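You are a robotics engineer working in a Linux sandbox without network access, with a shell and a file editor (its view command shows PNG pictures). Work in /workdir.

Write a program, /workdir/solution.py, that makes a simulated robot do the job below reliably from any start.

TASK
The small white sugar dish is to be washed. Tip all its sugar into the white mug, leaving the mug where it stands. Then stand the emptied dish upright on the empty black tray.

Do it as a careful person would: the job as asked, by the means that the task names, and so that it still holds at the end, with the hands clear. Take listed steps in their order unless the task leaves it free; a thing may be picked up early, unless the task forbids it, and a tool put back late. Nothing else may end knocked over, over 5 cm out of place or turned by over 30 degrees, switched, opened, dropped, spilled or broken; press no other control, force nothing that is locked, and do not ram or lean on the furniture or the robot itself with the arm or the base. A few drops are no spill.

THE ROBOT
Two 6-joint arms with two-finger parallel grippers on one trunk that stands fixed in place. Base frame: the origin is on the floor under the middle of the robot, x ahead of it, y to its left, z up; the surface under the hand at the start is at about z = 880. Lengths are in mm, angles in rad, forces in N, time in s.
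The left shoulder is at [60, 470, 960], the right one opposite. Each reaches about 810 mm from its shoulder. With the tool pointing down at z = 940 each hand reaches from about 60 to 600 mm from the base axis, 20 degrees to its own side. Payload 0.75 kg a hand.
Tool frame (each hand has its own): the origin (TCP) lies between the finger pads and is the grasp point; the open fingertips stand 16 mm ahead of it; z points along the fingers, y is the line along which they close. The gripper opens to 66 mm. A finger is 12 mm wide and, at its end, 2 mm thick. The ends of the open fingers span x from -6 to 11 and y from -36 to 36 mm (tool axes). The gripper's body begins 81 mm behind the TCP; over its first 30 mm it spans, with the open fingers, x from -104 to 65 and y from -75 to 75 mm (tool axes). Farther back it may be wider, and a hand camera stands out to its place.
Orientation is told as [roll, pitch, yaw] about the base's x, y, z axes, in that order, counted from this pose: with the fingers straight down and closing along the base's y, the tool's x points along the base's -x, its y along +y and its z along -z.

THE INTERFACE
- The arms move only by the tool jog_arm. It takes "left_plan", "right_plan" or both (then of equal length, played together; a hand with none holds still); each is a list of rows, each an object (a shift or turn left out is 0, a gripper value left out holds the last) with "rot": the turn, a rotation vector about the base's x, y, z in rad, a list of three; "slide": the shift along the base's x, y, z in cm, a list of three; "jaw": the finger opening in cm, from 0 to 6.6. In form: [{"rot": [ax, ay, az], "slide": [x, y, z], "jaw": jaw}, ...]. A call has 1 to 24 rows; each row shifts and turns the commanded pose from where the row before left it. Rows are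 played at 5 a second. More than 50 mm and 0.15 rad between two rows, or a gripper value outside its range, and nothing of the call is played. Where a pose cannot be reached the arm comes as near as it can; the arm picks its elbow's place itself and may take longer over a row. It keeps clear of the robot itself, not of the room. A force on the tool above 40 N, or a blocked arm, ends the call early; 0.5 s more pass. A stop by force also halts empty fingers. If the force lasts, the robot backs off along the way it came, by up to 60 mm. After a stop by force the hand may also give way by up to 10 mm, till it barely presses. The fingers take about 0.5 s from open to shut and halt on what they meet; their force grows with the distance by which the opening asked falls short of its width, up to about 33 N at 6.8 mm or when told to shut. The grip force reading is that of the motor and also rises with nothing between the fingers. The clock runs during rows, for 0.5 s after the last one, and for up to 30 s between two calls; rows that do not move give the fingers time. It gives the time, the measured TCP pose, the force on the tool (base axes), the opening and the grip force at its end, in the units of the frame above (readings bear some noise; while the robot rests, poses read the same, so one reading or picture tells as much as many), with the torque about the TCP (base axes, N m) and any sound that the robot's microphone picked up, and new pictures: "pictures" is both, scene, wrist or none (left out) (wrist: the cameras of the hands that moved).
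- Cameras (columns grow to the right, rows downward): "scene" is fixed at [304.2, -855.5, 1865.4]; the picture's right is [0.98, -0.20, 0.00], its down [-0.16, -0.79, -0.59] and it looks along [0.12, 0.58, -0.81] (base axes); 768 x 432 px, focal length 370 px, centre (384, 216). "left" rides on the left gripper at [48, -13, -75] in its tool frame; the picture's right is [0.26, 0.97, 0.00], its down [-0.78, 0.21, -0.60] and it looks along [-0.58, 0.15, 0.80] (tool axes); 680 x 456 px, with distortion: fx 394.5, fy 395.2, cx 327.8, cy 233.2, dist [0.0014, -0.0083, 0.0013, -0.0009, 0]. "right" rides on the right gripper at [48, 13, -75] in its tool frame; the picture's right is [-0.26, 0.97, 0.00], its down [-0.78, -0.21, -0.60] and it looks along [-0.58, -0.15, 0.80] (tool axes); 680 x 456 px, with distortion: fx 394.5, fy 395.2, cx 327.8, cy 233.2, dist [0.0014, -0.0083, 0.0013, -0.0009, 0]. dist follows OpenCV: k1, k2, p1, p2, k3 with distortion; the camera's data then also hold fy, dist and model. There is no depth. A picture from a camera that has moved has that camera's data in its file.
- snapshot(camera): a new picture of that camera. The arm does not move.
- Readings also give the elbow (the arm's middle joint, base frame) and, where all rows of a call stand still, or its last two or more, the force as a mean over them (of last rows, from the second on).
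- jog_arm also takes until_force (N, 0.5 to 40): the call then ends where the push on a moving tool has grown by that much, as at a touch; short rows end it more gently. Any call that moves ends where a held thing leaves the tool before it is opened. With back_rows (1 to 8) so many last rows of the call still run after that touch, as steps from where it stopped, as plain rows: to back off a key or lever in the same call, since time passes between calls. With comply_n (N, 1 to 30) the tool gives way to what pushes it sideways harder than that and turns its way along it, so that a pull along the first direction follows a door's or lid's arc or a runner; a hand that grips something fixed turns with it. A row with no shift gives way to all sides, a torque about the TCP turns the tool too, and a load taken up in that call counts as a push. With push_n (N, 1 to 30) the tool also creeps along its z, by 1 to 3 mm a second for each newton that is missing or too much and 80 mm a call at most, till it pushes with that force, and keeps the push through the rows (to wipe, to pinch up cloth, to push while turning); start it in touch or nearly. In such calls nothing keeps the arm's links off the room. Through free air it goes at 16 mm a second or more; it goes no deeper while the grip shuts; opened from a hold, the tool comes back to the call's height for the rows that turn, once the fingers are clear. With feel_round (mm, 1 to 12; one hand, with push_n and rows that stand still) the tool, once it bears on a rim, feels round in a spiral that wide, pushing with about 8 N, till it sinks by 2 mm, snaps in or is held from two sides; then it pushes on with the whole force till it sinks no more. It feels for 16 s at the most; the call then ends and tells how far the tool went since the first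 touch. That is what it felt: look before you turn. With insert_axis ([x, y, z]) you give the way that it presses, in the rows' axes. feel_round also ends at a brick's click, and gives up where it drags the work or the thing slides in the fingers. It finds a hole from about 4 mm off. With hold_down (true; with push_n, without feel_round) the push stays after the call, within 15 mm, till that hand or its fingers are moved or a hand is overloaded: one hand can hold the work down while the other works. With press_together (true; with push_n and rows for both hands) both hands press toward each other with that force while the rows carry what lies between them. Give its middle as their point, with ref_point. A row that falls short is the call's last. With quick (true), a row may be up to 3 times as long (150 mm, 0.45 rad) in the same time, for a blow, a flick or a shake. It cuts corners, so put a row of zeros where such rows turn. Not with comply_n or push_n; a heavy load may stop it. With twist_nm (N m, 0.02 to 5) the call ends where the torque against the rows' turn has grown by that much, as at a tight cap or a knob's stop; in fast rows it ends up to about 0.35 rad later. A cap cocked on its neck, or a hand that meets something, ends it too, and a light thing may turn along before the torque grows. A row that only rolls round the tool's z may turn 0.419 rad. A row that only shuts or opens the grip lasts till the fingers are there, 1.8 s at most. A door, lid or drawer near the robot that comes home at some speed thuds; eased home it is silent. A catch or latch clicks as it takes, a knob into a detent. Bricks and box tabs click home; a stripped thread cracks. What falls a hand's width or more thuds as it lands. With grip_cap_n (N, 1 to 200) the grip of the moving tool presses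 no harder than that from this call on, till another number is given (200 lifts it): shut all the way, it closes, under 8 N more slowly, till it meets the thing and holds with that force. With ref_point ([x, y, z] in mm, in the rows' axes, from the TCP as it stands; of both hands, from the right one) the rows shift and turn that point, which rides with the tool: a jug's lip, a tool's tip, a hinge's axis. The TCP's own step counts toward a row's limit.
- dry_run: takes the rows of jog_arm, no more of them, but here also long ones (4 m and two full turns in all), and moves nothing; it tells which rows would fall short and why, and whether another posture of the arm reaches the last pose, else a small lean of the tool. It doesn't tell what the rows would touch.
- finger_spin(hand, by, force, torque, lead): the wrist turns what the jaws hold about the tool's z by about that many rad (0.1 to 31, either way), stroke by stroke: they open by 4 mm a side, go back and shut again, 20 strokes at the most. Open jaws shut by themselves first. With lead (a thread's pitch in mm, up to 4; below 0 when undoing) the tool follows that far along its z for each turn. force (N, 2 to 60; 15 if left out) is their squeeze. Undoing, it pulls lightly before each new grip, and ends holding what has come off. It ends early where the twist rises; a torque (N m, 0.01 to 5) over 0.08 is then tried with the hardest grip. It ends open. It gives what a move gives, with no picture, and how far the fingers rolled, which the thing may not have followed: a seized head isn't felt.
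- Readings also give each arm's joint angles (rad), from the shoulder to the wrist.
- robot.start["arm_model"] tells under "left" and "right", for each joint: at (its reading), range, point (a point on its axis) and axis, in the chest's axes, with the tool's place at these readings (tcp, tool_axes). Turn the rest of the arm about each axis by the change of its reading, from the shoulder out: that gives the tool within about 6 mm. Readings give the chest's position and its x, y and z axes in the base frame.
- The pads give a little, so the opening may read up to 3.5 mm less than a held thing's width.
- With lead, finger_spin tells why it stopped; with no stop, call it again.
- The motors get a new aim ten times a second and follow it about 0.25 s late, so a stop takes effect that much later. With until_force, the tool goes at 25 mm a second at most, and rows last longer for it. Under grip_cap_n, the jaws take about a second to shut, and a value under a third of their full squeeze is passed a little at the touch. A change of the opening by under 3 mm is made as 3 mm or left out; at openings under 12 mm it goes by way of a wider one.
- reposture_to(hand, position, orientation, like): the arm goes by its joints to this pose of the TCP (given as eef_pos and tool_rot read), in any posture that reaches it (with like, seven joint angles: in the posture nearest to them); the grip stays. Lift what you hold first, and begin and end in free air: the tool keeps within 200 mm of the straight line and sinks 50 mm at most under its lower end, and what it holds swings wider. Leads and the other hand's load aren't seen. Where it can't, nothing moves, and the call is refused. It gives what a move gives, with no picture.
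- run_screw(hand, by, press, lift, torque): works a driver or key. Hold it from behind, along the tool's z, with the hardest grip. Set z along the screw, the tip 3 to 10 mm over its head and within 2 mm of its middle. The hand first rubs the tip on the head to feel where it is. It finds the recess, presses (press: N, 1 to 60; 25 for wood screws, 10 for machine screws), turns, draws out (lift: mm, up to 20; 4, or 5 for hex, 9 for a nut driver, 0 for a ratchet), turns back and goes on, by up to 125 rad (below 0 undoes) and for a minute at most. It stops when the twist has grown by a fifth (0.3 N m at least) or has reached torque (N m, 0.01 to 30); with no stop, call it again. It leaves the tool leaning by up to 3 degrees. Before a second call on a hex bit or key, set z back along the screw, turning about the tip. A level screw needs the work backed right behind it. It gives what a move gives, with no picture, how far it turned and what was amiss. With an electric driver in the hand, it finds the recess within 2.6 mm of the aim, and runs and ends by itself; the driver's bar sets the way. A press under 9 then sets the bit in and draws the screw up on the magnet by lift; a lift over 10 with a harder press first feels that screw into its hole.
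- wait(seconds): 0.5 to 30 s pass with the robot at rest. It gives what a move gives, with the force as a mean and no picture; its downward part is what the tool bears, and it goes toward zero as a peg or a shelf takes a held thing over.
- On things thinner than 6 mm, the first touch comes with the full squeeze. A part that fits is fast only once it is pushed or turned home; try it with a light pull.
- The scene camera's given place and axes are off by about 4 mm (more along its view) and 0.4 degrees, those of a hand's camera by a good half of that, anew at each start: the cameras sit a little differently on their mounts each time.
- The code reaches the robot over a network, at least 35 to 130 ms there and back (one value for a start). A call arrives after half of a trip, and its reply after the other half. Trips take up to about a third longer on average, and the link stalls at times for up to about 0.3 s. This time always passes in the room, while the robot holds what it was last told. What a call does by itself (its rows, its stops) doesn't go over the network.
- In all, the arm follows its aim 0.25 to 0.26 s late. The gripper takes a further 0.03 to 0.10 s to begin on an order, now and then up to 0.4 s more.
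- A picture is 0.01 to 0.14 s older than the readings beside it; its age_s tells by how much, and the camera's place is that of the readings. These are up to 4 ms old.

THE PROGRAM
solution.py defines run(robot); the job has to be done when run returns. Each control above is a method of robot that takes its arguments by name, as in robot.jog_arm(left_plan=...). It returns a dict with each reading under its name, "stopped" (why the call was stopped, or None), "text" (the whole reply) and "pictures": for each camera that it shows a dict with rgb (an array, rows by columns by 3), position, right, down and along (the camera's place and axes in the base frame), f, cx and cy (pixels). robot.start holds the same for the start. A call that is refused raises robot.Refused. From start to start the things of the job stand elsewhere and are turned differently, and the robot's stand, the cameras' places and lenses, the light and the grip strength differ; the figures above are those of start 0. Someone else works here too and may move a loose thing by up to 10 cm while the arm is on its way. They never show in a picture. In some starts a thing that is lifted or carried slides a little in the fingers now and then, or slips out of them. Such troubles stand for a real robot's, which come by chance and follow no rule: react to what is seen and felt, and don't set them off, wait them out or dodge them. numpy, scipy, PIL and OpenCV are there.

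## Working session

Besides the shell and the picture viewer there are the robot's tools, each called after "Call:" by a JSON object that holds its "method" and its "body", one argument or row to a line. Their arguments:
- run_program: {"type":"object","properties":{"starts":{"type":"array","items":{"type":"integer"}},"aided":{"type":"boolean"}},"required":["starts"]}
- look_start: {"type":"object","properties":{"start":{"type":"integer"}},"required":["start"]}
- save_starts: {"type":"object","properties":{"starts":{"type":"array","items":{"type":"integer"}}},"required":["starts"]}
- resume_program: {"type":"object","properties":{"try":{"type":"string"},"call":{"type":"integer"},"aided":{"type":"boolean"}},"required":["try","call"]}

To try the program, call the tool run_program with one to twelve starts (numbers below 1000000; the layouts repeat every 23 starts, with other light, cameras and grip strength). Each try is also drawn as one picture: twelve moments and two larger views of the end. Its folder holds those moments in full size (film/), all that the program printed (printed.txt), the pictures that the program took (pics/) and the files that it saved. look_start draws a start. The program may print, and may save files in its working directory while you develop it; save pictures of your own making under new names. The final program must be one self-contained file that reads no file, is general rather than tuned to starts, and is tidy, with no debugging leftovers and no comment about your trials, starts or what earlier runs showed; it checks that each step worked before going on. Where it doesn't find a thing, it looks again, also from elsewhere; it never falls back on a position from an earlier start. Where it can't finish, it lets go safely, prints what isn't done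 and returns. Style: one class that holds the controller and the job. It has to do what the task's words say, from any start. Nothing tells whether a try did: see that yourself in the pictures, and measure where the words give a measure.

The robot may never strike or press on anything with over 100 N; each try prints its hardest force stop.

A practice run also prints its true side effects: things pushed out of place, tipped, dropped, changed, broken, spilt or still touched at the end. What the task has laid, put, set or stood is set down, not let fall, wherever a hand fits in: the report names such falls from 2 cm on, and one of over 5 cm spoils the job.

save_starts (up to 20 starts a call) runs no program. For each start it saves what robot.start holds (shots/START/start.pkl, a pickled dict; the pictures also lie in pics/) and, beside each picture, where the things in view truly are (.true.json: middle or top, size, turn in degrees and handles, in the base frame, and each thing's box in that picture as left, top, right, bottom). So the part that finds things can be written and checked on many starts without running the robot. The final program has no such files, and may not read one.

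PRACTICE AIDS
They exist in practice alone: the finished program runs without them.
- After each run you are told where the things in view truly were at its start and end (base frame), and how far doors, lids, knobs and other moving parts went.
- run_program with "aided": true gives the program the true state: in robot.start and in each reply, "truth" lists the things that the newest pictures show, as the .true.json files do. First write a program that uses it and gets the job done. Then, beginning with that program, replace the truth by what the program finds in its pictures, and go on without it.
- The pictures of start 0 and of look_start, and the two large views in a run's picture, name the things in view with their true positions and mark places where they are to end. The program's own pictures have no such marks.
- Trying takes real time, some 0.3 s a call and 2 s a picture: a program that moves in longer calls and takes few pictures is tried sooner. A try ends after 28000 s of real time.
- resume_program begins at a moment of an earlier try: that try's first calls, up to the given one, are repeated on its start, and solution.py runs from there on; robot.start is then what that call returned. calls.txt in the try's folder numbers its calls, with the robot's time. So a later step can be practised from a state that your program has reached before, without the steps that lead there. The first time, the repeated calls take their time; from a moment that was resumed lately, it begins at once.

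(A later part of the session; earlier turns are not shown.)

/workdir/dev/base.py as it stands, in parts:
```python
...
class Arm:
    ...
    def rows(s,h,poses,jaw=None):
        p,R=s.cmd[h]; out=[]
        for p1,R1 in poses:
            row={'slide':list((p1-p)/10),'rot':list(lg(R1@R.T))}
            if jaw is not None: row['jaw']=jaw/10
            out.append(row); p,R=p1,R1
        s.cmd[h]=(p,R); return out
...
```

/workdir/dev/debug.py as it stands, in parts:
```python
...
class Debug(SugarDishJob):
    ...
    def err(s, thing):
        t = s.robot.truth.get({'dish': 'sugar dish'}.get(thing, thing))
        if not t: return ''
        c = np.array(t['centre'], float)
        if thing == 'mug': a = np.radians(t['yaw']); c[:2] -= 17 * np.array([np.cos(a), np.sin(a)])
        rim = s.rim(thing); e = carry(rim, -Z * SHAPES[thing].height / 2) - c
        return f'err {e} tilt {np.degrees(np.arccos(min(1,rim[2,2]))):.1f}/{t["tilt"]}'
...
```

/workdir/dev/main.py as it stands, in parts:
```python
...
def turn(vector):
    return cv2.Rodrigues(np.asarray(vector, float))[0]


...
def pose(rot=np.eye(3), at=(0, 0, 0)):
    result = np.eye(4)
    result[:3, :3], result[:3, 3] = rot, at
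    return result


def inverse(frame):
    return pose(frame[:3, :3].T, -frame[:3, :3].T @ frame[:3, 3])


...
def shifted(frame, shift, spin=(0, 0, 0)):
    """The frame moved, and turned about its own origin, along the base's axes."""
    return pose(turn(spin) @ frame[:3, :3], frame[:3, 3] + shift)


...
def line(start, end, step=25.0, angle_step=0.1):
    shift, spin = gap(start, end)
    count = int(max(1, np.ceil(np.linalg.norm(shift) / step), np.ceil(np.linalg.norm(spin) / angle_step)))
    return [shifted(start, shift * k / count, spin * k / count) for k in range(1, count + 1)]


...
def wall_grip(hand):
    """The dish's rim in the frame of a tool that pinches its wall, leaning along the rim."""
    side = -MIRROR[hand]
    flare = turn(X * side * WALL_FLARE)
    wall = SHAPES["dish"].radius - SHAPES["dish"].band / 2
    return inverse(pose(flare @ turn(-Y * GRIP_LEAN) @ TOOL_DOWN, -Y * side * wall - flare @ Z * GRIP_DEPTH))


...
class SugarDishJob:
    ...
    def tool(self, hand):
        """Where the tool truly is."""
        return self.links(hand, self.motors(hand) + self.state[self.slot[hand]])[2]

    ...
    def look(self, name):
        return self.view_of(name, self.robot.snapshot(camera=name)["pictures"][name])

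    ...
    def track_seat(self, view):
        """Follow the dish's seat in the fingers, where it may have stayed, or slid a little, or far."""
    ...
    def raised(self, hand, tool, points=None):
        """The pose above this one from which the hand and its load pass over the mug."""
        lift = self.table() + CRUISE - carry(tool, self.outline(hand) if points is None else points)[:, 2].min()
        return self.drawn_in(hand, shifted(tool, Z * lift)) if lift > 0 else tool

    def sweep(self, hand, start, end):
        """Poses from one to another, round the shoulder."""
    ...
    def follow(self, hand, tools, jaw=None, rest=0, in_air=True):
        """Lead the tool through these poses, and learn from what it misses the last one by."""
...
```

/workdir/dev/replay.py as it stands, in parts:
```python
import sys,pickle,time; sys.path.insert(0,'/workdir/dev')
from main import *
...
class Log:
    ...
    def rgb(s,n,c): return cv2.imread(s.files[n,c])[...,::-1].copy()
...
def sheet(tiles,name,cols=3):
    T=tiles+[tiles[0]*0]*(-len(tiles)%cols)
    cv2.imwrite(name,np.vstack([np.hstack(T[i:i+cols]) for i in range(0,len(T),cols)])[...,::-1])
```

```bash
cd /workdir; for r in 46 51; do echo $r; grep -E "seat|set_down|pour|pick|SETBACK|FAKE" runs/014_start$r/log.txt | cut -c1-235; done
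```

```text
46
[ 11  13.4] pick left
[ 22  25.9]   left seat OK  ([ 95  78 100] s0.99 u3.2) [ 2.2 -1.1  2.3 -3.6  0.2  2.1] err [ 2.9 -5.9 -0.5] tilt 4.3/5 w 3.5 grain 0.163
[ 24  28.2]   left seat OK  ([ 97  78 100] s0.99 u0.7) [ 2.2 -1.3  1.8 -3.9 -0.1  2.1] err [ 1.4 -6.   0.7] tilt 4.5/5 w 3.5 grain 0.167
[ 28  33.9]   left seat OK  ([40 45  7] s0.99 u1.8) ([82 67 78] s0.79 u4.3) ([43 67 94] s0.86 u2.1) [ 4.7 -1.2  7.2 -1.2 -4.4  0.7] err [ 0.5 -6.8 -0.5] tilt 5.3/6 w 2.7 grain 0.921
[ 28  33.9] set_down left
[ 31  37.0]   left seat OK  ([ 54  73 100] s0.82 u2.5) ([ 93  72 100] s0.82 u1.4) [ 5.2 -1.   6.1 -0.7 -5.   0.4] err [-0.  -5.8 -0.3] tilt 0.8/1 w 2.7 grain 0.913
[ 52  68.1] pick right
[ 63  80.3]   right seat OK  ([ 92  71 100] s0.93 u2.6) [ 1.   1.8 -0.3  0.5  0.   0.2] err [ 3.6 -1.1  1.3] tilt 0.5/1 w 4.9 grain 0.202
[ 65  82.5]   right seat OK  ([48 40 87] s0.93 u1.8) ([ 79  70 100] s0.93 u1.9) ([ 81  71 100] s0.93 u0.7) [ 1.   1.8 -0.2  0.  -5.   0.3] err [ 2.8 -0.7  2.3] tilt 4.6/5 w 4.3 grain 0.320
[ 65  82.5] pour
[ 69  89.1]   right seat --  ([52 38 17] s0.93 u1.5) ([82 53 60] s0.97 u2.9) ([82 58 63] s0.98 u1.3) [ 1.   1.8 -0.2  0.  -5.   0.3] err [0.9 1.8 8.5] tilt 0.9/4 w 3.8 grain 0.796
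[ 73  92.2]   right seat OK  ([43 38 20] s0.94 u5.5) ([71 75 92] s0.97 u3.1) ([21 73 87] s0.98 u1.5) [ 2.   1.8  4.6 -0.7 -9.1  0.6] err [ 3.7 -2.8  3.8] tilt 28.6/30 w 3.8 grain 0.851
[ 77  95.0]   right seat OK  ([96 78 97] s0.98 u1.4) [ 1.7  1.5  5.8 -1.1 -8.6  0.6] err [ 4.5 -2.9  2.8] tilt 52.0/52 w 3.8 grain 0.874
[ 81  97.7]   right seat OK  ([ 79  85 100] s0.98 u0.9) [ 1.6  1.4  6.3 -1.3 -8.4  0.7] err [ 4.6 -2.5  1.4] tilt 64.1/64 w 3.8 grain 0.896
[ 85 100.1]   right seat OK  ([100  87 100] s0.98 u0.9) [ 1.5  1.2  6.9 -1.5 -8.1  0.7] err [ 4.4 -2.5  1.6] tilt 73.1/73 w 3.8 grain 0.898
[ 89 102.9]   right seat OK  ([ 98  77 100] s0.98 u0.7) [ 1.4  1.1  7.3 -1.6 -8.   0.7] err [ 4.7 -1.9  1. ] tilt 80.2/80 w 3.8 grain 0.970
[ 91 105.3]   right seat OK  ([100  87 100] s0.99 u0.6) [ 1.3  1.1  7.6 -1.6 -7.9  0.7] err [ 4.6 -2.2  0.4] tilt 87.3/87 w 3.8 grain 0.991
[ 93 107.7]   right seat OK  ([100  87 100] s0.99 u0.5) [ 1.3  1.   7.8 -1.6 -7.8  0.7] err [ 5.2 -1.7  0.9] tilt 94.0/93 w 3.8 grain 1.000
[ 95 110.4]   right seat OK  ([100  87 100] s0.99 u0.4) [ 1.2  1.   8.  -1.6 -7.7  0.6] err [ 4.8 -1.5  0.7] tilt 101.9/101 w 3.8 grain 0.949
[ 97 113.2]   right seat OK  ([100  87 100] s0.99 u0.4) [ 1.2  1.   8.1 -1.6 -7.7  0.6] err [ 5.  -2.3  0.8] tilt 111.0/110 w 3.8 grain 0.006
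[ 99 116.1]   right seat OK  ([100  85 100] s0.99 u0.4) [ 1.2  1.   8.1 -1.6 -7.7  0.6] err [ 4.8 -1.9  0.5] tilt 121.0/120 w 3.8 grain 0.014
[102 120.9]   right seat OK  ([100  78  92] s0.99 u0.5) [ 1.1  1.   8.1 -1.5 -7.7  0.6] err [ 4.8 -2.   1.3] tilt 130.7/130 w 3.8 grain 0.000
[105 128.0] FAKE tray [-64.4 -75.7   0. ]
[108 133.8]   right seat --  ([ 9  8 63] s0.99 u1.2) ([95 72  9] s0.91 u4.3) ([72 50 78] s0.94 u2.4) [ 1.1  1.   8.1 -1.5 -7.7  0.6] err [ 3.4 -2.2  5. ] tilt 0.1/8 w 2.2 grain 0.003
[113 139.6]   right seat --  ([12  5 52] s0.99 u0.7) ([70 35 74] s0.90 u4.5) ([73 62 63] s0.94 u2.7) [ 1.1  1.   8.1 -1.5 -7.7  0.6] err [ 3.1 -1.9  5.7] tilt 0.1/8 w 2.2 grain 0.007
[113 139.6] set_down right
[115 141.5]   right seat --  ([10 13 52] s0.99 u0.6) ([58 47 67] s1.00 u4.8) ([60 40 57] s1.00 u3.1) [ 1.1  1.   8.1 -1.5 -7.7  0.6] err [ 3.9 -2.1  6.1] tilt 0.1/8 w 2.2 grain 0.008
51
[ 11  14.4] pick left
[ 21  26.6]   left seat OK  ([ 96  74 100] s0.86 u2.6) [ 1.5 -1.2 -0.  -2.3 -0.3  0.9] err [ 2.9 -1.4 -1.4] tilt 2.6/4 w 4.8 grain 0.132
[ 23  28.9]   left seat OK  ([88 85 98] s0.89 u1.4) [ 1.4 -1.4 -0.6 -2.8 -0.7  1. ] err [ 2.3 -2.  -0.4] tilt 2.8/4 w 4.8 grain 0.133
[ 27  35.1]   left seat --  ([49 43 13] s0.89 u0.5) ([ 91  69 100] s0.79 u4.0) ([32 60 42] s0.96 u2.5) [ 1.4 -1.4 -0.6 -2.8 -0.7  1. ] err [0.1 0.4 5.8] tilt 0.3/5 w 3.1 grain 0.737
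[ 27  35.1] set_down left
[ 30  38.2]   left seat --  ([57 59 23] s0.87 u0.4) ([89 68 94] s0.82 u4.0) ([56 67 69] s0.86 u1.9) [ 1.4 -1.4 -0.6 -2.8 -0.7  1. ] err [0.1 0.2 5.5] tilt 0.1/5 w 3.1 grain 0.740
[ 51  69.7] pick right
[ 61  81.3]   right seat OK  ([ 76  80 100] s0.97 u2.8) [ 1.8  1.7  0.8  1.9  0.8 -0.8] err [ 3.8  0.2 -2.5] tilt 2.0/3 w 5.0 grain 0.423
[ 63  83.7]   right seat OK  ([ 98  80 100] s0.97 u1.0) [ 1.8  2.  -0.1  2.3  0.1 -0.8] err [ 2.8 -0.4 -1.6] tilt 2.3/3 w 5.0 grain 0.425
[ 63  83.7] pour
[ 64  83.7] FAKE mug [ 62.4 -23.4   0. ]
[ 67  90.7]   right seat OK  ([51 44 23] s0.97 u3.3) ([85 58 75] s1.00 u4.6) ([92 58 82] s0.99 u1.7) [-0.4  2.   2.5  4.4 -7.6 -2.1] err [-1.  -1.4 -1.9] tilt 8.9/10 w 3.4 grain 0.588
[ 69  90.7] SETBACK the mug has been moved
[ 69  90.7] pour
[ 73  95.3]   right seat OK  ([92 62 90] s0.99 u0.2) ([90 63 90] s0.99 u0.1) ([97 65 90] s0.99 u0.1) [-0.4  1.9  2.7  4.4 -7.5 -2.1] err [ 0.4 -0.7 -1.9] tilt 0.2/1 w 3.4 grain 0.583
[ 77  98.7]   right seat OK  ([81 73 95] s0.99 u0.3) ([81 78 93] s0.99 u0.2) ([87 80 93] s1.00 u0.1) [-0.4  1.9  2.8  4.4 -7.6 -2.1] err [ 0.9  0.  -1.5] tilt 29.6/29 w 3.4 grain 0.599
[ 81 101.7]   right seat OK  ([97 77 93] s1.00 u0.6) [-0.5  1.9  3.1  4.4 -7.5 -2.1] err [ 0.   0.8 -2.4] tilt 52.0/51 w 3.4 grain 0.664
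[ 85 104.5]   right seat OK  ([98 78 97] s1.00 u0.4) [-0.6  1.8  3.3  4.4 -7.5 -2. ] err [ 1.   0.8 -1.6] tilt 63.8/63 w 3.4 grain 0.790
[ 89 107.2]   right seat OK  ([100  78  98] s1.00 u0.3) [-0.7  1.8  3.4  4.5 -7.5 -2. ] err [ 0.8  0.6 -1.1] tilt 72.6/72 w 3.4 grain 0.803
[ 93 110.3]   right seat OK  ([97 80 95] s1.00 u0.6) [-0.8  1.8  3.6  4.5 -7.4 -2. ] err [ 0.   1.  -1.7] tilt 80.0/79 w 3.4 grain 0.896
[ 95 112.8]   right seat OK  ([100  78 100] s1.00 u0.3) [-0.8  1.8  3.6  4.6 -7.4 -2. ] err [ 0.9  0.5 -1.8] tilt 87.0/86 w 3.4 grain 0.985
[ 97 115.3]   right seat OK  ([98 80 97] s1.00 u0.4) [-0.8  1.8  3.7  4.6 -7.4 -2. ] err [ 0.   1.1 -0.9] tilt 94.0/93 w 3.4 grain 0.997
[ 99 118.0]   right seat OK  ([ 97  78 100] s1.00 u0.6) [-0.9  1.8  3.8  4.7 -7.4 -2. ] err [-0.2  0.5 -0.6] tilt 102.0/101 w 3.4 grain 0.722
[101 120.9]   right seat OK  ([98 75 95] s1.00 u0.5) [-1.   1.8  3.8  4.8 -7.4 -2. ] err [ 0.8  0.2 -1.3] tilt 111.1/110 w 3.4 grain 0.000
[103 124.0]   right seat OK  ([100  78  87] s1.00 u0.4) [-1.   1.8  3.7  4.9 -7.4 -2. ] err [ 0.4  0.3 -1.4] tilt 120.9/120 w 3.4 grain 0.005
[106 129.0]   right seat OK  ([100  78  90] s1.00 u0.4) [-1.   1.9  3.6  5.  -7.5 -2.1] err [-0.2  0.5 -0.6] tilt 130.9/130 w 3.4 grain 0.029
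[112 142.3]   right seat OK  ([32 15 17] s0.99 u4.9) ([64 48 50] s0.99 u3.7) ([87 57 90] s1.00 u1.6) [  0.7   1.8   2.3   2.7 -13.7  -0.9] err [-5.5 -2.3 -1.2] tilt 7.0/7 w 2.6 grain 0.028
[113 142.3] set_down right
[115 145.0]   right seat OK  ([ 80  65 100] s0.99 u0.1) ([ 30  52 100] s1.00 u2.2) ([25 53 98] s1.00 u1.7) [  0.6   1.8   2.3   2.7 -13.7  -0.9] err [-5.4 -2.1 -0.7] tilt 0.1/0 w 2.6 grain 0.003
```

```bash
cd /workdir; cat > dev/raw.py <<'E'
import sys; sys.path.insert(0,'/workdir/dev')
from replay import *
# usage: raw.py out.png cols scale run:n ...
tiles=[]; logs={}
for a in sys.argv[4:]:
    d,ns=a.split(':'); L=logs.setdefault(d,None) or Log(d); logs[d]=L
    for n in ns.split(','):
        r=[r for r in L.rec if r['n']==int(n)][0]; im=L.rgb(r['n'],r['name']); im=(255*(im/255)**0.75).astype(np.uint8)
        s=float(sys.argv[3]); im=cv2.resize(im,(int(680*s),int(456*s)),interpolation=cv2.INTER_AREA)
        cv2.putText(im,f"{d[4:]} #{n} {r['name']}",(5,im.shape[0]-8),0,0.6,(255,255,0),2); tiles.append(im)
sheet(tiles,sys.argv[1],int(sys.argv[2]))
E
python - <<'E'
import pickle
for d in ('014_start46','014_start51'):
    print([(r['n'],r['name'][0]) for r in pickle.load(open(f'/workdir/runs/{d}/log.pkl','rb'))['records']][3:45])
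E
```

```text
[(1, 's'), (2, 's'), (4, 's'), (5, 'r'), (7, 's'), (8, 'l'), (10, 's'), (11, 'l'), (14, 's'), (15, 'l'), (18, 's'), (19, 'l'), (22, 'l'), (24, 'l'), (28, 'l'), (31, 'l'), (37, 's'), (39, 's'), (40, 'l'), (42, 's'), (43, 'r'), (45, 's'), (46, 'r'), (48, 's'), (49, 'r'), (51, 's'), (52, 'r'), (55, 's'), (56, 'r'), (59, 's'), (60, 'r'), (63, 'r'), (65, 'r'), (66, 's'), (69, 'r'), (70, 's'), (71, 'l'), (73, 'r'), (74, 's'), (75, 'l'), (77, 'r'), (78, 's')]
[(1, 's'), (2, 's'), (4, 's'), (5, 'r'), (7, 's'), (8, 'l'), (10, 's'), (11, 'l'), (14, 's'), (15, 'l'), (17, 's'), (18, 'l'), (21, 'l'), (23, 'l'), (27, 'l'), (30, 'l'), (36, 's'), (38, 's'), (39, 'l'), (41, 's'), (42, 'r'), (44, 's'), (45, 'r'), (47, 's'), (48, 'r'), (50, 's'), (51, 'r'), (54, 's'), (55, 'r'), (57, 's'), (58, 'r'), (61, 'r'), (63, 'r'), (64, 's'), (67, 'r'), (68, 's'), (69, 'l'), (70, 's'), (71, 'l'), (73, 'r'), (74, 's'), (75, 'l')]
```

```bash
cd /workdir; python dev/raw.py /tmp/a.png 3 0.9 014_start46:24,28,49,52,65,69 014_start51:23,27,48,51,63,67
```

```text
(no output)
```

View /tmp/a.png

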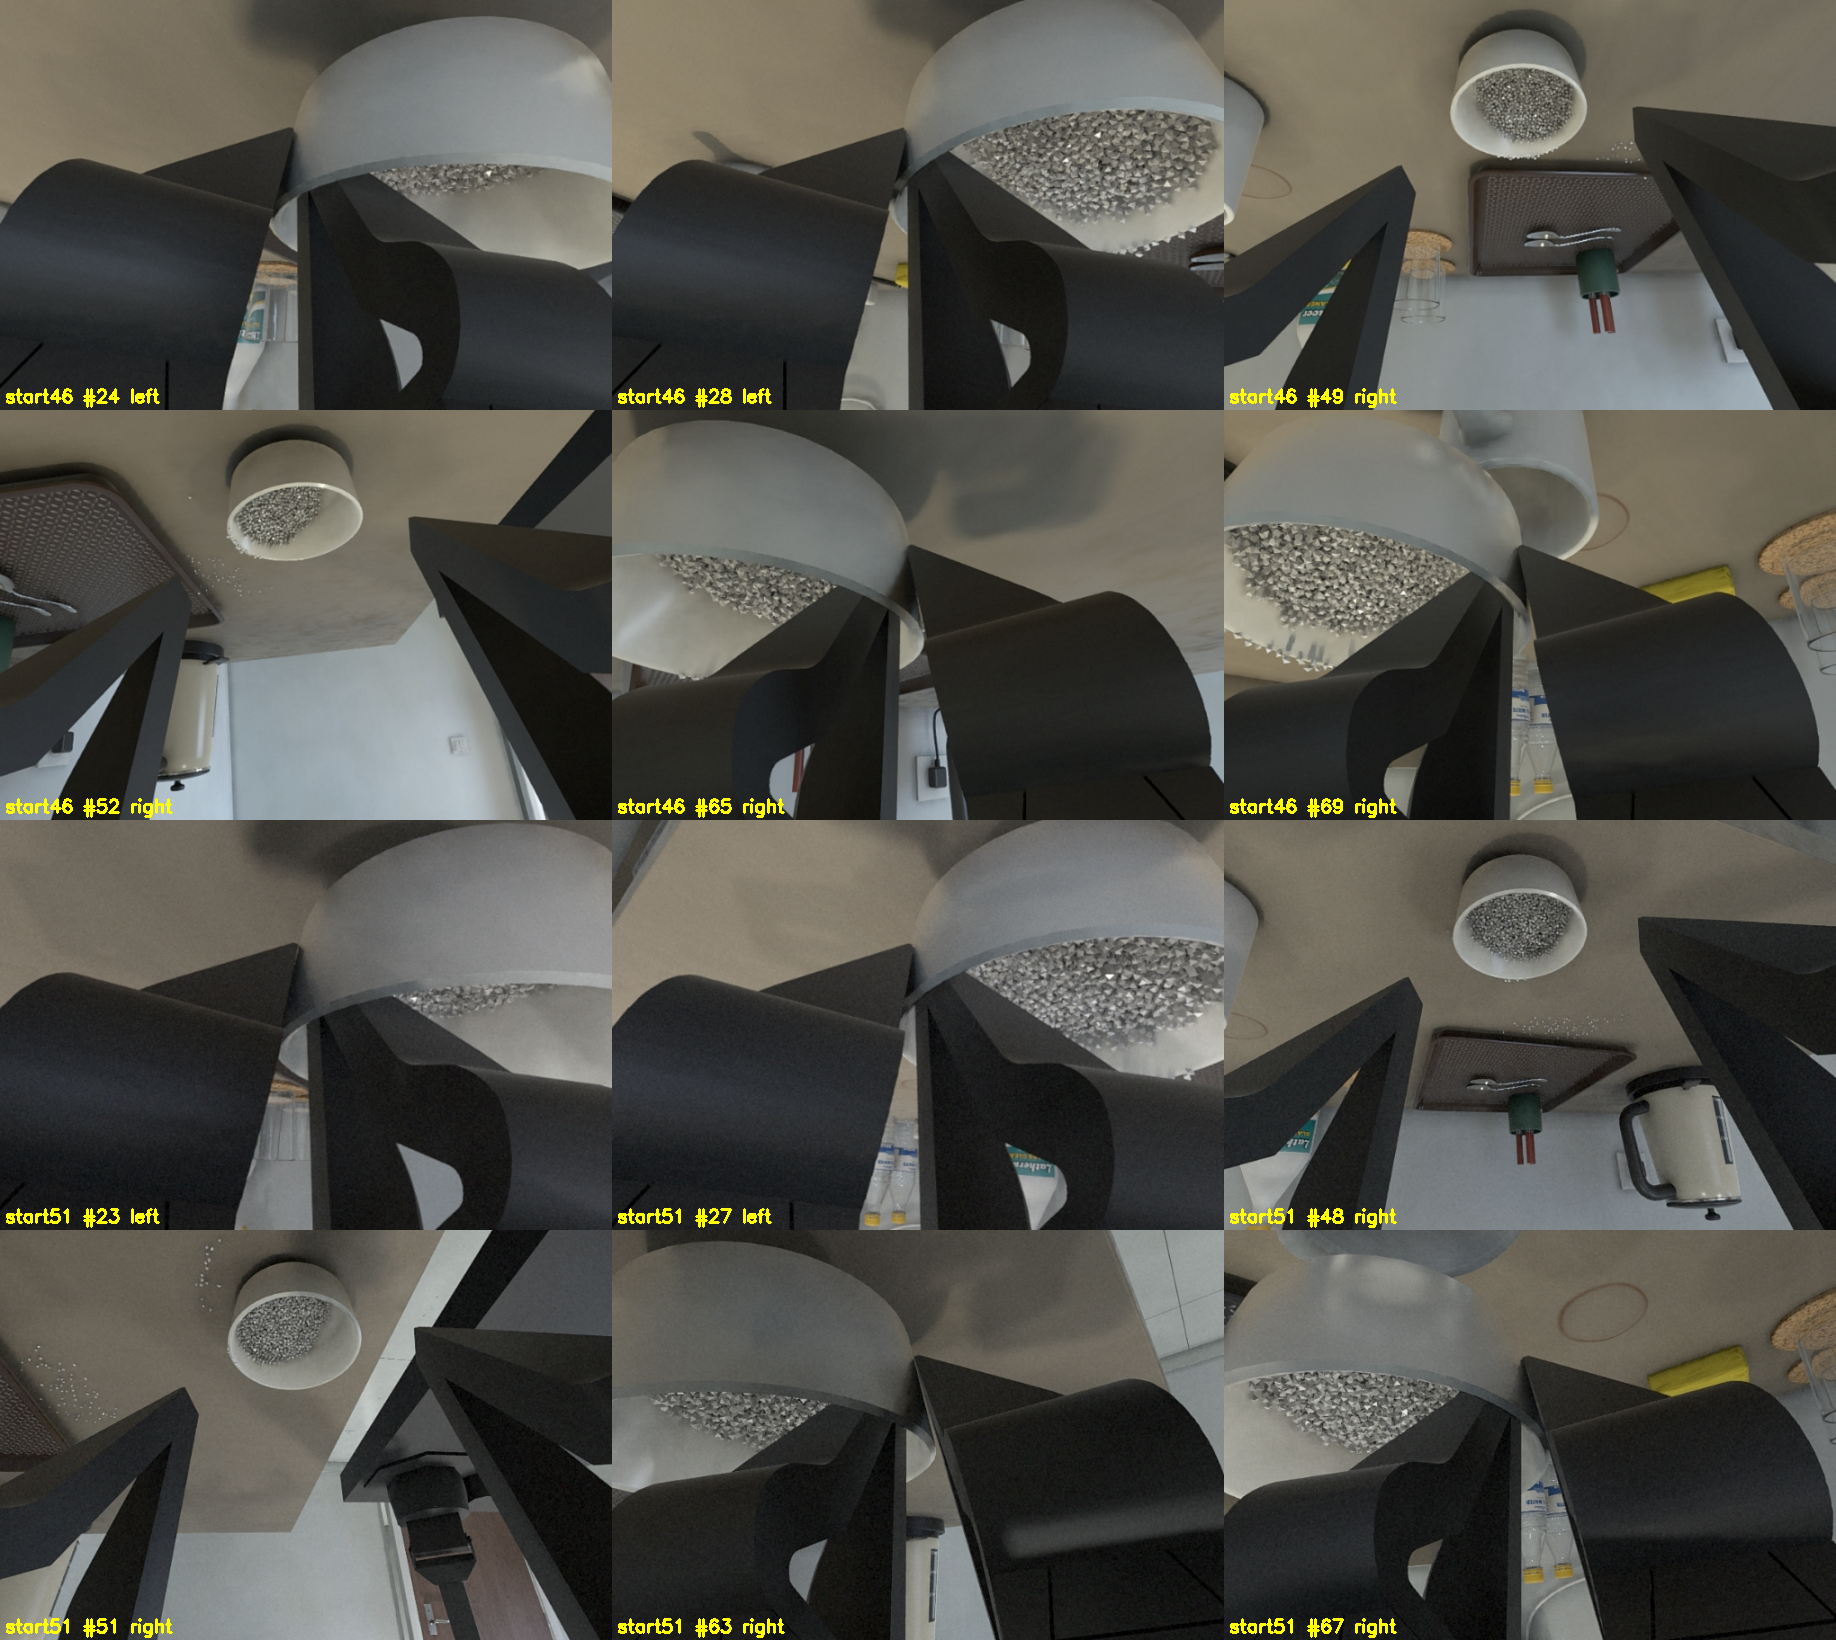

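```bash
cd /workdir; cat > dev/exp.py <<'E'


# ---- carry experiment ----
class Enough(BaseException): pass
class Exp(Debug):
    def play(s, hand, rows):
        if CAP and rows and rows[0].get('jaw') == 0:
            s.reading = s.robot.jog_arm(**{f'{hand}_plan': rows}, grip_cap_n=CAP); return
        super().play(hand, rows)
    def cradled(s, hand, tool):
        return s.raised(hand, tool @ pose(turn(Y * np.radians(CRADLE) * SIGN)))
    def travel(s, hand, goal, jaw=None):
        if hand != s.holder: return super().travel(hand, goal, jaw)
        w0 = s.reading[f'{hand}_width']; start = s.tool(hand)
        if CRADLE:
            first = shifted(start @ pose(turn(Y * np.radians(CRADLE) * SIGN)), Z * 25)
            above, beyond = s.cradled(hand, start), s.cradled(hand, goal)
            s.follow(hand, line(start, first, 8) + line(first, above, 18)); w1 = s.reading[f'{hand}_width']
            s.follow(hand, s.sweep(hand, above, beyond), rest=2)
        else:
            above, beyond = s.raised(hand, start), s.raised(hand, goal)
            s.follow(hand, line(start, above, 18)); w1 = s.reading[f'{hand}_width']
            s.follow(hand, s.sweep(hand, above, beyond), rest=2)
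        s.stage = 'exp'; s.track_seat(s.look(hand)); print('w', w0, w1, s.reading[f'{hand}_width'], 'grip', s.reading[f'{hand}_grip_force'], 'seat', s.state[s.slot['seat']] * [1, 1, 1, 57.3, 57.3, 57.3], s.err('dish'))
        raise Enough
    def run(s):
        try: super().run()
        except Enough: pass
Debug = Exp
E
python - <<'E'
import sys; sys.path.insert(0,'/workdir/dev')
from main import *
T=inverse(wall_grip('right'))
for sg in (1,-1): print(sg,(T@pose(turn(Y*.35*sg)))[:3,2], T[:3,2])
E
```

```text
1 [ 0.22404075 -0.10698771 -0.96868951] [ 0.54463904 -0.09206783 -0.83360173]
-1 [ 0.79919735 -0.0659843  -0.59743592] [ 0.54463904 -0.09206783 -0.83360173]
```

```bash
cd /workdir; (cat dev/main.py dev/debug.py; echo "CAP, CRADLE, SIGN = 0, 0, -1"; cat dev/exp.py) > solution.py
```

```text
(no output)
```

Call:
{"method": "run_program", "body": {
  "starts": [13,46,51,28,38,53],
  "aided": true
}}

```text
start 13: the program ran to its end; ended at 46 s after 32 calls; force stops 0; side effects: sugar dish is still touched; picture: runs/015_start13/film.png
truly, at the start (base frame, mm): sugar dish middle [348.0, 131.0, 903.0], turned -82.0 degrees; mug middle [467.0, -135.0, 924.0], turned -171.0 degrees; black tray top [491.0, -391.0, 884.0], turned 72.0 degrees; kettle switch middle [634.0, 462.0, 918.0], turned to 0.0 degrees (shut 0.0, open 14.0); serving tray middle [491.0, -391.0, 889.0], turned 72.0 degrees
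truly, at the end (base frame, mm): sugar dish middle [431.0, -137.0, 1017.0], turned -168.0 degrees; mug middle [467.0, -135.0, 924.0], turned -171.0 degrees; black tray top [491.0, -391.0, 884.0], turned 72.0 degrees; serving tray middle [491.0, -391.0, 889.0], turned 72.0 degrees; top drawer middle [494.0, -166.0, 702.0], slid to 0.0 (shut 0.0, open 370.0); tumbler middle [810.0, -35.0, 930.0], turned 180.0 degrees; sponge middle [810.0, -160.0, 895.0]; coaster middle [810.0, -35.0, 883.0], turned -165.0 degrees; teaspoon middle [753.0, 190.0, 891.0], turned -90.0 degrees
truly, parts that move: kettle switch turns from 0 (shut) to 14 (open) degrees: 0 at the start, 0 to 0 on the way, 0 at the end; top drawer slides from 0 (shut) to 370 (open) mm: 0 at the start, 0 to 0 on the way, 0 at the end
w 5.3 5.3 5.3 grip 27.8 seat [ 1.3  1.7 -1.2  0.9 -0.9 -0.1] err [ 4.2 -0.1 -2.9] tilt 1.5/2
F 31;

start 46: the program ran to its end; ended at 33 s after 27 calls; force stops 0; side effects: sugar dish is still touched; picture: runs/015_start46/film.png
truly, at the start (base frame, mm): sugar dish middle [484.0, 147.0, 903.0], turned 118.0 degrees; mug middle [506.0, -192.0, 924.0], turned 153.0 degrees; black tray top [495.0, -514.0, 884.0], turned -13.0 degrees; kettle switch middle [634.0, 412.0, 918.0], turned to 0.0 degrees (shut 0.0, open 14.0); kettle lid middle [731.0, 464.0, 1095.0], turned to -0.0 degrees (shut 0.0, open 82.0); serving tray middle [495.0, -514.0, 889.0], turned -13.0 degrees
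truly, at the end (base frame, mm): sugar dish middle [473.0, 23.0, 1016.0], turned 113.0 degrees; mug middle [506.0, -192.0, 924.0], turned 153.0 degrees; black tray top [495.0, -514.0, 884.0], turned -13.0 degrees; teaspoon middle [753.0, 140.0, 891.0], turned -90.0 degrees; tea tray middle [765.0, 140.0, 889.0], turned 180.0 degrees; teaspoon middle [785.0, 140.0, 891.0], turned -90.0 degrees; tumbler middle [810.0, -85.0, 930.0], turned 180.0 degrees; coaster middle [810.0, -85.0, 883.0], turned -165.0 degrees; serving tray middle [495.0, -514.0, 889.0], turned -13.0 degrees; sponge middle [810.0, -210.0, 895.0]
truly, parts that move: kettle switch turns from 0 (shut) to 14 (open) degrees: 0 at the start, 0 to 0 on the way, 0 at the end; kettle lid turns from 0 (shut) to 82 (open) degrees: -0 at the start, -0 to -0 on the way, -0 at the end
w 3.8 3.8 3.8 grip 32.8 seat [ 1.3 -1.5 -0.4 -4.5 -0.9  2.2] err [ 1.1 -4.3  0.6] tilt 0.3/1
F 29;

start 51: the program ran to its end; ended at 34 s after 26 calls; force stops 0; side effects: sugar dish is still touched; picture: runs/015_start51/film.png
truly, at the start (base frame, mm): sugar dish middle [470.0, 189.0, 903.0], turned 152.0 degrees; mug middle [432.0, -153.0, 924.0], turned -98.0 degrees; black tray top [487.0, -468.0, 884.0], turned 99.0 degrees; kettle switch middle [634.0, 462.0, 918.0], turned to 0.0 degrees (shut 0.0, open 14.0)
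truly, at the end (base frame, mm): sugar dish middle [361.0, 79.0, 1010.0], turned 131.0 degrees; mug middle [432.0, -153.0, 924.0], turned -98.0 degrees; black tray top [487.0, -468.0, 884.0], turned 99.0 degrees; serving tray middle [487.0, -468.0, 889.0], turned 99.0 degrees
truly, parts that move: kettle switch turns from 0 (shut) to 14 (open) degrees: 0 at the start, 0 to 0 on the way, 0 at the end; kettle lid turns from 0 (shut) to 82 (open) degrees: -0 at the start, -0 to -0 on the way, -0 at the end
w 4.3 3.1 3.1 grip 32.6 seat [ 2.9 -1.3  4.4 -3.5 -4.5  2.3] err [ 4.1 -2.3  0.4] tilt 4.1/4
F 23; slide z4 r-4 @26

start 28: the program ran to its end; ended at 36 s after 27 calls; force stops 0; side effects: sugar dish is still touched; picture: runs/015_start28/film.png
truly, at the start (base frame, mm): sugar dish middle [470.0, 189.0, 903.0], turned 152.0 degrees; mug middle [432.0, -153.0, 924.0], turned -98.0 degrees; black tray top [487.0, -468.0, 884.0], turned 99.0 degrees; kettle switch middle [634.0, 462.0, 918.0], turned to 0.0 degrees (shut 0.0, open 14.0)
truly, at the end (base frame, mm): sugar dish middle [363.0, 87.0, 1019.0], turned 136.0 degrees; mug middle [432.0, -153.0, 924.0], turned -98.0 degrees; black tray top [487.0, -468.0, 884.0], turned 99.0 degrees; serving tray middle [487.0, -468.0, 889.0], turned 99.0 degrees
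truly, parts that move: kettle switch turns from 0 (shut) to 14 (open) degrees: 0 at the start, 0 to 0 on the way, 0 at the end; kettle lid turns from 0 (shut) to 82 (open) degrees: -0 at the start, -0 to -0 on the way, -0 at the end
w 4.9 4.9 4.6 grip 25.7 seat [-0.1 -0.3  1.3 -3.6 -2.6  2.4] err [ 5.  -1.5 -3.6] tilt 5.0/7
F 21; seat lost @22; seat lost @24; slide z2 r-3 @27

start 38: the program ran to its end; ended at 35 s after 27 calls; force stops 0; side effects: sugar dish is still touched; picture: runs/015_start38/film.png
truly, at the start (base frame, mm): sugar dish middle [359.0, 159.0, 903.0], turned -70.0 degrees; mug middle [353.0, -134.0, 924.0], turned -30.0 degrees; black tray top [432.0, -440.0, 884.0], turned -100.0 degrees; kettle switch middle [584.0, 462.0, 918.0], turned to 0.0 degrees (shut 0.0, open 14.0); serving tray middle [432.0, -440.0, 889.0], turned -100.0 degrees; kettle middle [680.0, 486.0, 994.0], turned -90.0 degrees
truly, at the end (base frame, mm): sugar dish middle [306.0, 25.0, 1008.0], turned -84.0 degrees; mug middle [353.0, -134.0, 924.0], turned -30.0 degrees; black tray top [432.0, -440.0, 884.0], turned -100.0 degrees; serving tray middle [432.0, -440.0, 889.0], turned -100.0 degrees
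truly, parts that move: kettle switch turns from 0 (shut) to 14 (open) degrees: 0 at the start, 0 to 0 on the way, 0 at the end; kettle lid turns from 0 (shut) to 82 (open) degrees: -0 at the start, -0 to -0 on the way, -0 at the end
w 2.8 2.8 2.8 grip 27.4 seat [ 4.6 -0.5  4.9 -2.3 -4.4  1.3] err [3.  0.7 1.1] tilt 3.6/4
F 20; seat lost @24; slide z3 r-4 @27

start 53: the program ran to its end; ended at 45 s after 33 calls; force stops 0; side effects: sugar dish is still touched; picture: runs/015_start53/film.png
truly, at the start (base frame, mm): sugar dish middle [383.0, 12.0, 903.0], turned 92.0 degrees; mug middle [543.0, -113.0, 924.0], turned -47.0 degrees; black tray top [477.0, -431.0, 884.0], turned 142.0 degrees; kettle switch middle [633.0, 463.0, 918.0], turned to 0.0 degrees (shut 0.0, open 14.0); serving tray middle [477.0, -431.0, 889.0], turned 142.0 degrees
truly, at the end (base frame, mm): sugar dish middle [463.0, -137.0, 1013.0], turned 26.0 degrees; mug middle [543.0, -113.0, 924.0], turned -47.0 degrees; black tray top [477.0, -431.0, 884.0], turned 142.0 degrees; tumbler middle [810.0, -35.0, 930.0], turned -180.0 degrees; serving tray middle [477.0, -431.0, 889.0], turned 142.0 degrees; sponge middle [810.0, -160.0, 895.0]; coaster middle [810.0, -35.0, 883.0], turned -165.0 degrees; teaspoon middle [753.0, 190.0, 891.0], turned -90.0 degrees; teaspoon middle [785.0, 190.0, 891.0], turned -90.0 degrees; tea tray middle [765.0, 190.0, 889.0], turned 180.0 degrees
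truly, parts that move: kettle switch turns from 0 (shut) to 14 (open) degrees: 0 at the start, 0 to 0 on the way, 0 at the end; top drawer slides from 0 (shut) to 370 (open) mm: 0 at the start, 0 to 0 on the way, 0 at the end; spray bottle trigger turns from 0 (shut) to 20 (open) degrees: -0 at the start, -0 to -0 on the way, -0 at the end
w 5.5 5.5 4.4 grip 33.4 seat [ 0.8  0.5 -1.   1.7 -4.6 -0.4] err [-3.5  0.4  0.5] tilt 5.7/5
F 30; slide z1 r-5 @33
```

```bash
cd /workdir; cat > dev/slides.py <<'E'
import sys,glob,pickle,numpy as np
np.set_printoptions(linewidth=220,suppress=True,precision=1)
for d in sorted(sum([glob.glob('/workdir/runs/'+p+'*') for p in sys.argv[1:]],[])):
    try: L=pickle.load(open(d+'/log.pkl','rb'))
    except Exception: continue
    C=L.get('calls',[]); R=L['records']; prev=None; t0=None; out=[]
    for c in C:
        h=c['hand']; w=c['reading'][h+'_width']
        if c['holder']!=h:
            if w<8: prev=(h,w,c['reading']['t'],np.array(c['reading'][h+'_eef_pos'])); t0=prev[2]; out.append(f"|{h[0]} w{w} F{c['reading'][h+'_grip_force']:.0f}")
            continue
        if prev and prev[1]-w>0.25:
            a=[r for r in R if r['n']<c['n'] and r['holder']==h]; b=[r for r in R if r['n']>c['n'] and r['holder']==h]
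            ds=''
            if len(b)>1 and a:
                k=[i for i,r in enumerate(b) if r['name']==h]
                if k and k[0]+1<len(b): ds=((b[k[0]+1]['state']-b[0]['state'])[-6:]*[1,1,1,57.3,57.3,57.3])[[0,2,4]]
            out.append(f"[{prev[2]-t0:.0f}-{c['reading']['t']-t0:.0f}s {c['stage'][:4]} w{w} {ds}]")
        prev=(h,w,c['reading']['t'],np.array(c['reading'][h+'_eef_pos']))
    if any('[' in o for o in out): print(d.split('/')[-1].replace('start',''),' '.join(out))
E
python dev/slides.py 011 012 013 014 015
```

```text
011_11 |l w3.5 F33 [5-7s hove w3.0 [ 0.9  0.  -4.4]] |r w3.5 F33 [9-12s loca w3.2 [ 0.3 -0.3 -2.3]] [26-29s loca w2.7 [-0.   0.1  0. ]] [39-46s loca w2.4 [ 1.8 -1.  -6.4]]
011_12 |l w4.8 F33 [11-14s set_ w4.4 ] |r w3.2 F33
011_13 |r w5.3 F28 [5-10s loca w4.0 [ 1.3  9.2 -3.1]]
011_14 |r w4.0 F25 [8-12s loca w3.6 [ 0.2 -0.1 -2.7]] [48-51s hove w2.8 [ 0.7  0.6 -7.7]]
011_15 |r w5.5 F33 [0-2s pick w5.2 [ 0.6 -0.9 -1.1]] [5-8s loca w4.4 [-0.5 -0.3 -4.4]] [14-16s loca w4.1 [-0.1  0.3  0.1]] [36-43s loca w3.3 [-0.9  2.  -3. ]]
011_17 |l w3.2 F33 |r w3.6 F33 [9-12s loca w3.2 [-0.1 -0.7 -0.6]] [14-27s stan w3.2 [-0.1 -0.1 -0.4]]
011_19 |l w3.4 F31 |r w4.3 F31 [9-11s loca w4.3 [-0.  -0.2 -0.2]]
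011_6 |r w4.9 F24 [37-40s stan w4.6 [-0.1  0.1  0. ]]
011_7 |r w5.5 F26 [0-2s pick w5.2 [ 0.6 -0.6 -0.6]] [48-52s hove w4.9 [ 0.3  0.1 -0.6]]
011_8 |r w5.1 F33 [5-10s loca w4.8 [ 0.1 -0.1 -0.3]]
012_14 |r w3.6 F25 [5-10s loca w3.2 [ 0.5 -0.2 -4.4]]
012_17 |l w3.6 F33 |r w3.6 F32 [27-30s loca w3.2 [-0.   0.1  0. ]]
012_23 |l w3.3 F28 |r w4.4 F28 [3-5s loca w4.1 [-0.  -0.2 -0.2]] [10-13s loca w4.1 [-0.1 -0.1 -0.1]]
012_25 |r w4.5 F33 [29-31s loca w4.2 [-0.  0. -0.]]
012_26 |r w5.0 F33 [8-11s loca w4.7 [-0.2 -0.1 -0.3]] [27-30s loca w4.3 [ 0.  0. -0.]]
012_27 |r w3.4 F29 [13-15s loca w3.1 [-0.  -0.1 -0.2]] [40-46s loca w2.8 [0. 0. 0.]]
012_28 |l w3.8 F26 [0-3s pick w3.4 [0. 0. 0.]] [3-5s hove w2.7 [ 3.  11.4 -7. ]] [7-9s hove w2.3 [ 3.  11.4 -7. ]] |r w4.9 F26 [5-9s loca w3.8 [-2.2  2.4 -3.7]] [41-48s loca w3.4 [ 0.4 -0.1 -0.2]]
012_30 |r w5.4 F30 [11-13s loca w4.7 [-0.5  0.7 -4.3]]
013_31 |r w5.2 F33 [5-9s loca w4.5 [-0.5  0.5 -4.3]] [52-54s set_ w4.2 ]
013_32 |l w3.6 F26 |r w3.6 F25 [10-12s loca w3.0 [-0.3  1.4 -4.1]] [50-52s hove w2.5 [ 0.7  0.4 -7.2]]
013_33 |r w5.5 F33 [24-26s loca w5.2 [-0.1  0.1 -0. ]]
013_35 |l w4.8 F33 |r w4.4 F32 [5-9s loca w3.4 [ 0.5  0.9 -7.7]] [21-24s loca w2.9 [-0.3  1.2 -3.3]] [35-38s loca w2.3 [ 0.3 -0.3 -3.6]]
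013_36 |r w4.5 F33 [5-9s loca w3.6 [ 0.5  0.3 -8.2]] [24-26s loca w3.1 [-0.1  0.4 -3.7]] [39-46s loca w2.5 [0. 0. 0.]] [49-51s hove w2.2 [0. 0. 0.]]
013_37 |r w3.8 F34 [38-45s loca w3.5 [ 0.2 -0.1 -0.5]]
013_38 |l w3.7 F27 [0-2s pick w2.8 [0. 0. 0.]] |r w5.0 F27 [2-5s loca w4.0 [ 0.5  0.4 -6.3]] [9-12s loca w3.7 [-0.   1.3 -3.2]] [31-34s loca w3.1 [ 0.3  0.3 -4.6]]
013_40 |l w3.9 F30 [2-4s hove w3.3 [-0.2  0.9 -4.7]] |r w4.2 F30 [2-5s loca w3.6 [ 0.1  0.5 -4. ]] [33-36s loca w3.0 [-0.2  0.6 -4.7]]
013_41 |r w5.0 F33 [26-29s loca w4.6 [-0.7  1.  -1.7]] [39-46s loca w4.0 [-0.5  0.6 -4. ]]
014_42 |l w3.6 F33 [3-5s hove w3.0 [ 1.9  2.  -5.5]] |r w3.6 F33 [2-5s loca w3.0 [ 2.5  3.  -4.2]] [5-8s loca w2.6 [ 2.5  3.  -4.2]]
014_43 |r w3.5 F33 [4-8s loca w3.0 [0. 0. 0.]]
014_44 |l w4.8 F23 |r w4.7 F22 [3-5s loca w3.5 [ 2.1  7.3 -2.7]] [51-54s hove w2.7 [ 0.8 -0.1 -3. ]]
014_46 |l w3.5 F33 [2-4s hove w2.7 [ 2.5  5.4 -4.3]] |r w4.9 F33 [0-2s pick w4.3 [ 0.   0.2 -5. ]] [2-5s loca w3.8 [0. 0. 0.]] [41-48s loca w3.5 [0. 0. 0.]] [48-52s hove w2.4 [0. 0. 0.]]
014_47 |r w4.6 F24 [0-2s pick w3.4 [0. 0. 0.]] |r w0.0 F20 |r w5.3 F25 [5-8s loca w4.9 [-0.4 -0.  -3.5]] [8-11s loca w4.6 [-0.1  0.3  0. ]] [41-48s loca w4.2 [-0.3  0.4 -5.4]]
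014_48 |r w5.1 F32 |r w0.0 F25 |r w5.4 F33 [8-12s loca w4.9 [-0.5  0.5 -3.1]] [26-29s loca w4.3 [-1.2  1.4 -2.9]]
014_49 |r w5.5 F33 [0-2s pick w3.9 [ 0.9  9.9 -0.5]] [5-9s loca w3.5 [ 0.6  0.1 -2.3]] [41-48s loca w2.4 [  1.8  -1.  -10.2]]
014_50 |r w4.0 F31 [36-38s loca w3.6 [-0.1  0.1 -0.1]]
014_51 |l w4.8 F33 [2-4s hove w3.6 [0. 0. 0.]] [4-6s hove w2.9 [0. 0. 0.]] |r w5.0 F33 [5-9s loca w3.4 [-2.2  2.6 -7.7]] [55-59s hove w2.9 [ 1.7 -1.4 -6.3]] [59-61s hove w2.6 [ 1.7 -1.4 -6.3]]
014_53 |r w5.2 F32 [2-5s loca w4.1 [0. 0. 0.]] [8-12s loca w3.7 [ 0.   8.3 -5.9]]
015_28 |l w4.9 F26 [5-8s hove w4.6 ]
015_38 |l w3.4 F27 [0-2s pick w2.8 [0. 0. 0.]]
015_51 |l w4.3 F33 [2-4s hove w3.1 ]
015_53 |r w5.5 F32 [5-8s loca w4.4 ]
```

```bash
cd /workdir; python - <<'E'
import pickle
for d,ns in (('014_start46',(25,26)),('014_start47',range(26,31)),('014_start48',range(28,33))):
    L=pickle.load(open(f'runs/{d}/log.pkl','rb'))
    for c in L['calls']:
        if c['n'] in ns: print(d,c['n'],c['stage'],len(c['rows']),c['reading']['text'].replace('\n',' | ')[:330] if d=='014_start46' else [(k,c['reading'][k]) for k in ('t','right_eef_pos','right_width','stopped')], [l for l in c['reading']['text'].split('\n') if 'sound' in l.lower() or 'heard' in l.lower()])
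print(L['calls'][5]['reading'].keys())
E
grep -n -B3 -A12 "SETBACK" runs/014_start47/log.txt | cut -c1-200 | head -40
```

```text
014_start46 25 hover_dish 6 t: 30.4 | left_eef_pos: [457.2, 107.9, 1030.5] | left_tool_rot: [0.297, -0.536, -0.893] | left_ft_force: [-1.6, 1.2, -11.1] | left_moment: [-0.24, -0.24, -0.05] | left_width: 2.7 | left_grip_force: 32.2 | left_joint angles: [0.838, 0.269, 0.0, 1.431, -0.34, 0.922, 0.161] | left_elbow: [152.0, 367.8, 1234.1] | right_eef_pos: [296 []
014_start46 26 hover_dish 5 t: 32.0 | left_eef_pos: [442.2, -8.4, 1027.9] | left_tool_rot: [0.217, -0.548, -1.0] | left_ft_force: [-15.0, 20.8, -9.5] | left_moment: [-0.24, -0.2, -0.05] | left_width: 2.7 | left_grip_force: 32.9 | left_joint angles: [0.96, 0.553, 0.0, 0.983, -0.223, 1.065, 0.075] | left_elbow: [179.0, 298.9, 1183.9] | right_eef_pos: [296.2, []
014_start47 27 pick 7 [('t', 38.7), ('right_eef_pos', [355.1, 8.1, 932.8]), ('right_width', 3.4), ('stopped', None)] []
014_start47 30 locate 6 [('t', 42.0), ('right_eef_pos', [356.5, 9.1, 1015.9]), ('right_width', 0.0), ('stopped', 'stopped in row 6 (right hand): the held thing left the tool; the commanded pose is now the measured one')] []
014_start48 30 locate 6 [('t', 43.2), ('right_eef_pos', [375.4, -8.8, 1009.6]), ('right_width', 0.0), ('stopped', 'stopped in row 5 (right hand): the held thing left the tool; the commanded pose is now the measured one')] []
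014_start48 32 stand_by 3 [('t', 44.8), ('right_eef_pos', [375.4, -8.8, 1009.6]), ('right_width', 0.0), ('stopped', None)] []
dict_keys(['stopped', 'text', 't', 'left_eef_pos', 'left_tool_rot', 'left_ft_force', 'left_moment', 'left_width', 'left_grip_force', 'left_joint angles', 'left_elbow', 'right_eef_pos', 'right_tool_rot', 'right_ft_force', 'right_moment', 'right_width', 'right_grip_force', 'right_joint angles', 'right_elbow', "right joints allow a turn about the tool's z of", 'chest position', 'chest axes'])
54-[ 29  38.7]   #29 scene mug OK  ([100 100] s0.73 u0.1) [ 385.3 -169.   970. ] err [ 2.1 -2.   2. ] tilt 0.0/0
55-[ 29  38.7]   plan swing -68 lip -50 draw 0 ease 1.00 room 0.37
56-[ 30  42.0] STOP the dish has slipped from the fingers t: 42.0 | left_eef_pos: [189.0, 218.8, 1218.3] | left_tool_rot: [0.079, -0.722, -1.288] | left_ft_force: [-1.8, 0.3, -2.7] | left_moment: [0.0
57:[ 30  42.0] SETBACK the dish has slipped from the fingers
58-[ 30  42.0] locate dish
59-[ 31  42.0]   #31 scene dish OK  ([100  92] s1.00 u0.9) [364.8  14.5 927. ] err [ 1.8 -2.5  1.5] tilt 0.0/0
60-[ 31  42.0] stand_by left
61-[ 32  43.5]     left n1 at [ 191.7  214.3 1211.5] miss [ 0.5 -1.9 -3.1] 0.4 lead [1.4 1.  0.3] room 0.91 q3 1.74 F 9 w 66.1
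62-[ 34  43.5]   #33 scene mug OK  ([100 100] s1.00 u0.1) [ 385.4 -169.1  970. ] err [ 2.1 -2.   2. ] tilt 0.0/0
63-[ 34  43.5]   #33 scene dish OK  ([100  89] s1.00 u0.1) [364.8  14.5 927. ] err [ 1.8 -2.5  1.5] tilt 0.0/0
64-[ 34  43.5]   #34 left dish OK  ([100  66] s0.75 u0.6) ring0.77 [365.1  15.2 927.5] err [ 2.1 -1.8  2. ] tilt 0.0/0
65-[ 34  43.5] inspect right mug
66-[ 35  47.0]     right n9 at [ 337.5 -170.9 1107.9] miss [ 2.4  0.3 -5.8] 0.5 lead [-0.9  0.6  2.7] room 0.46 q3 1.22 F 6 w 65.7
67-[ 37  47.0]   #36 scene mug OK  ([100 100] s1.00 u0.2) [ 385.4 -169.1  970. ] err [ 2.2 -2.1  2. ] tilt 0.0/0
68-[ 37  47.0]   #37 right mug OK  ([98 98] s1.00 u1.1) [ 385.6 -169.   969.2] err [ 2.4 -1.9  1.2] tilt 0.0/0
69-[ 37  47.0]   #36 scene dish OK  ([100  91] s1.00 u0.4) [365.3  15.2 926.8] err [ 2.3 -1.8  1.3] tilt 0.0/0
```

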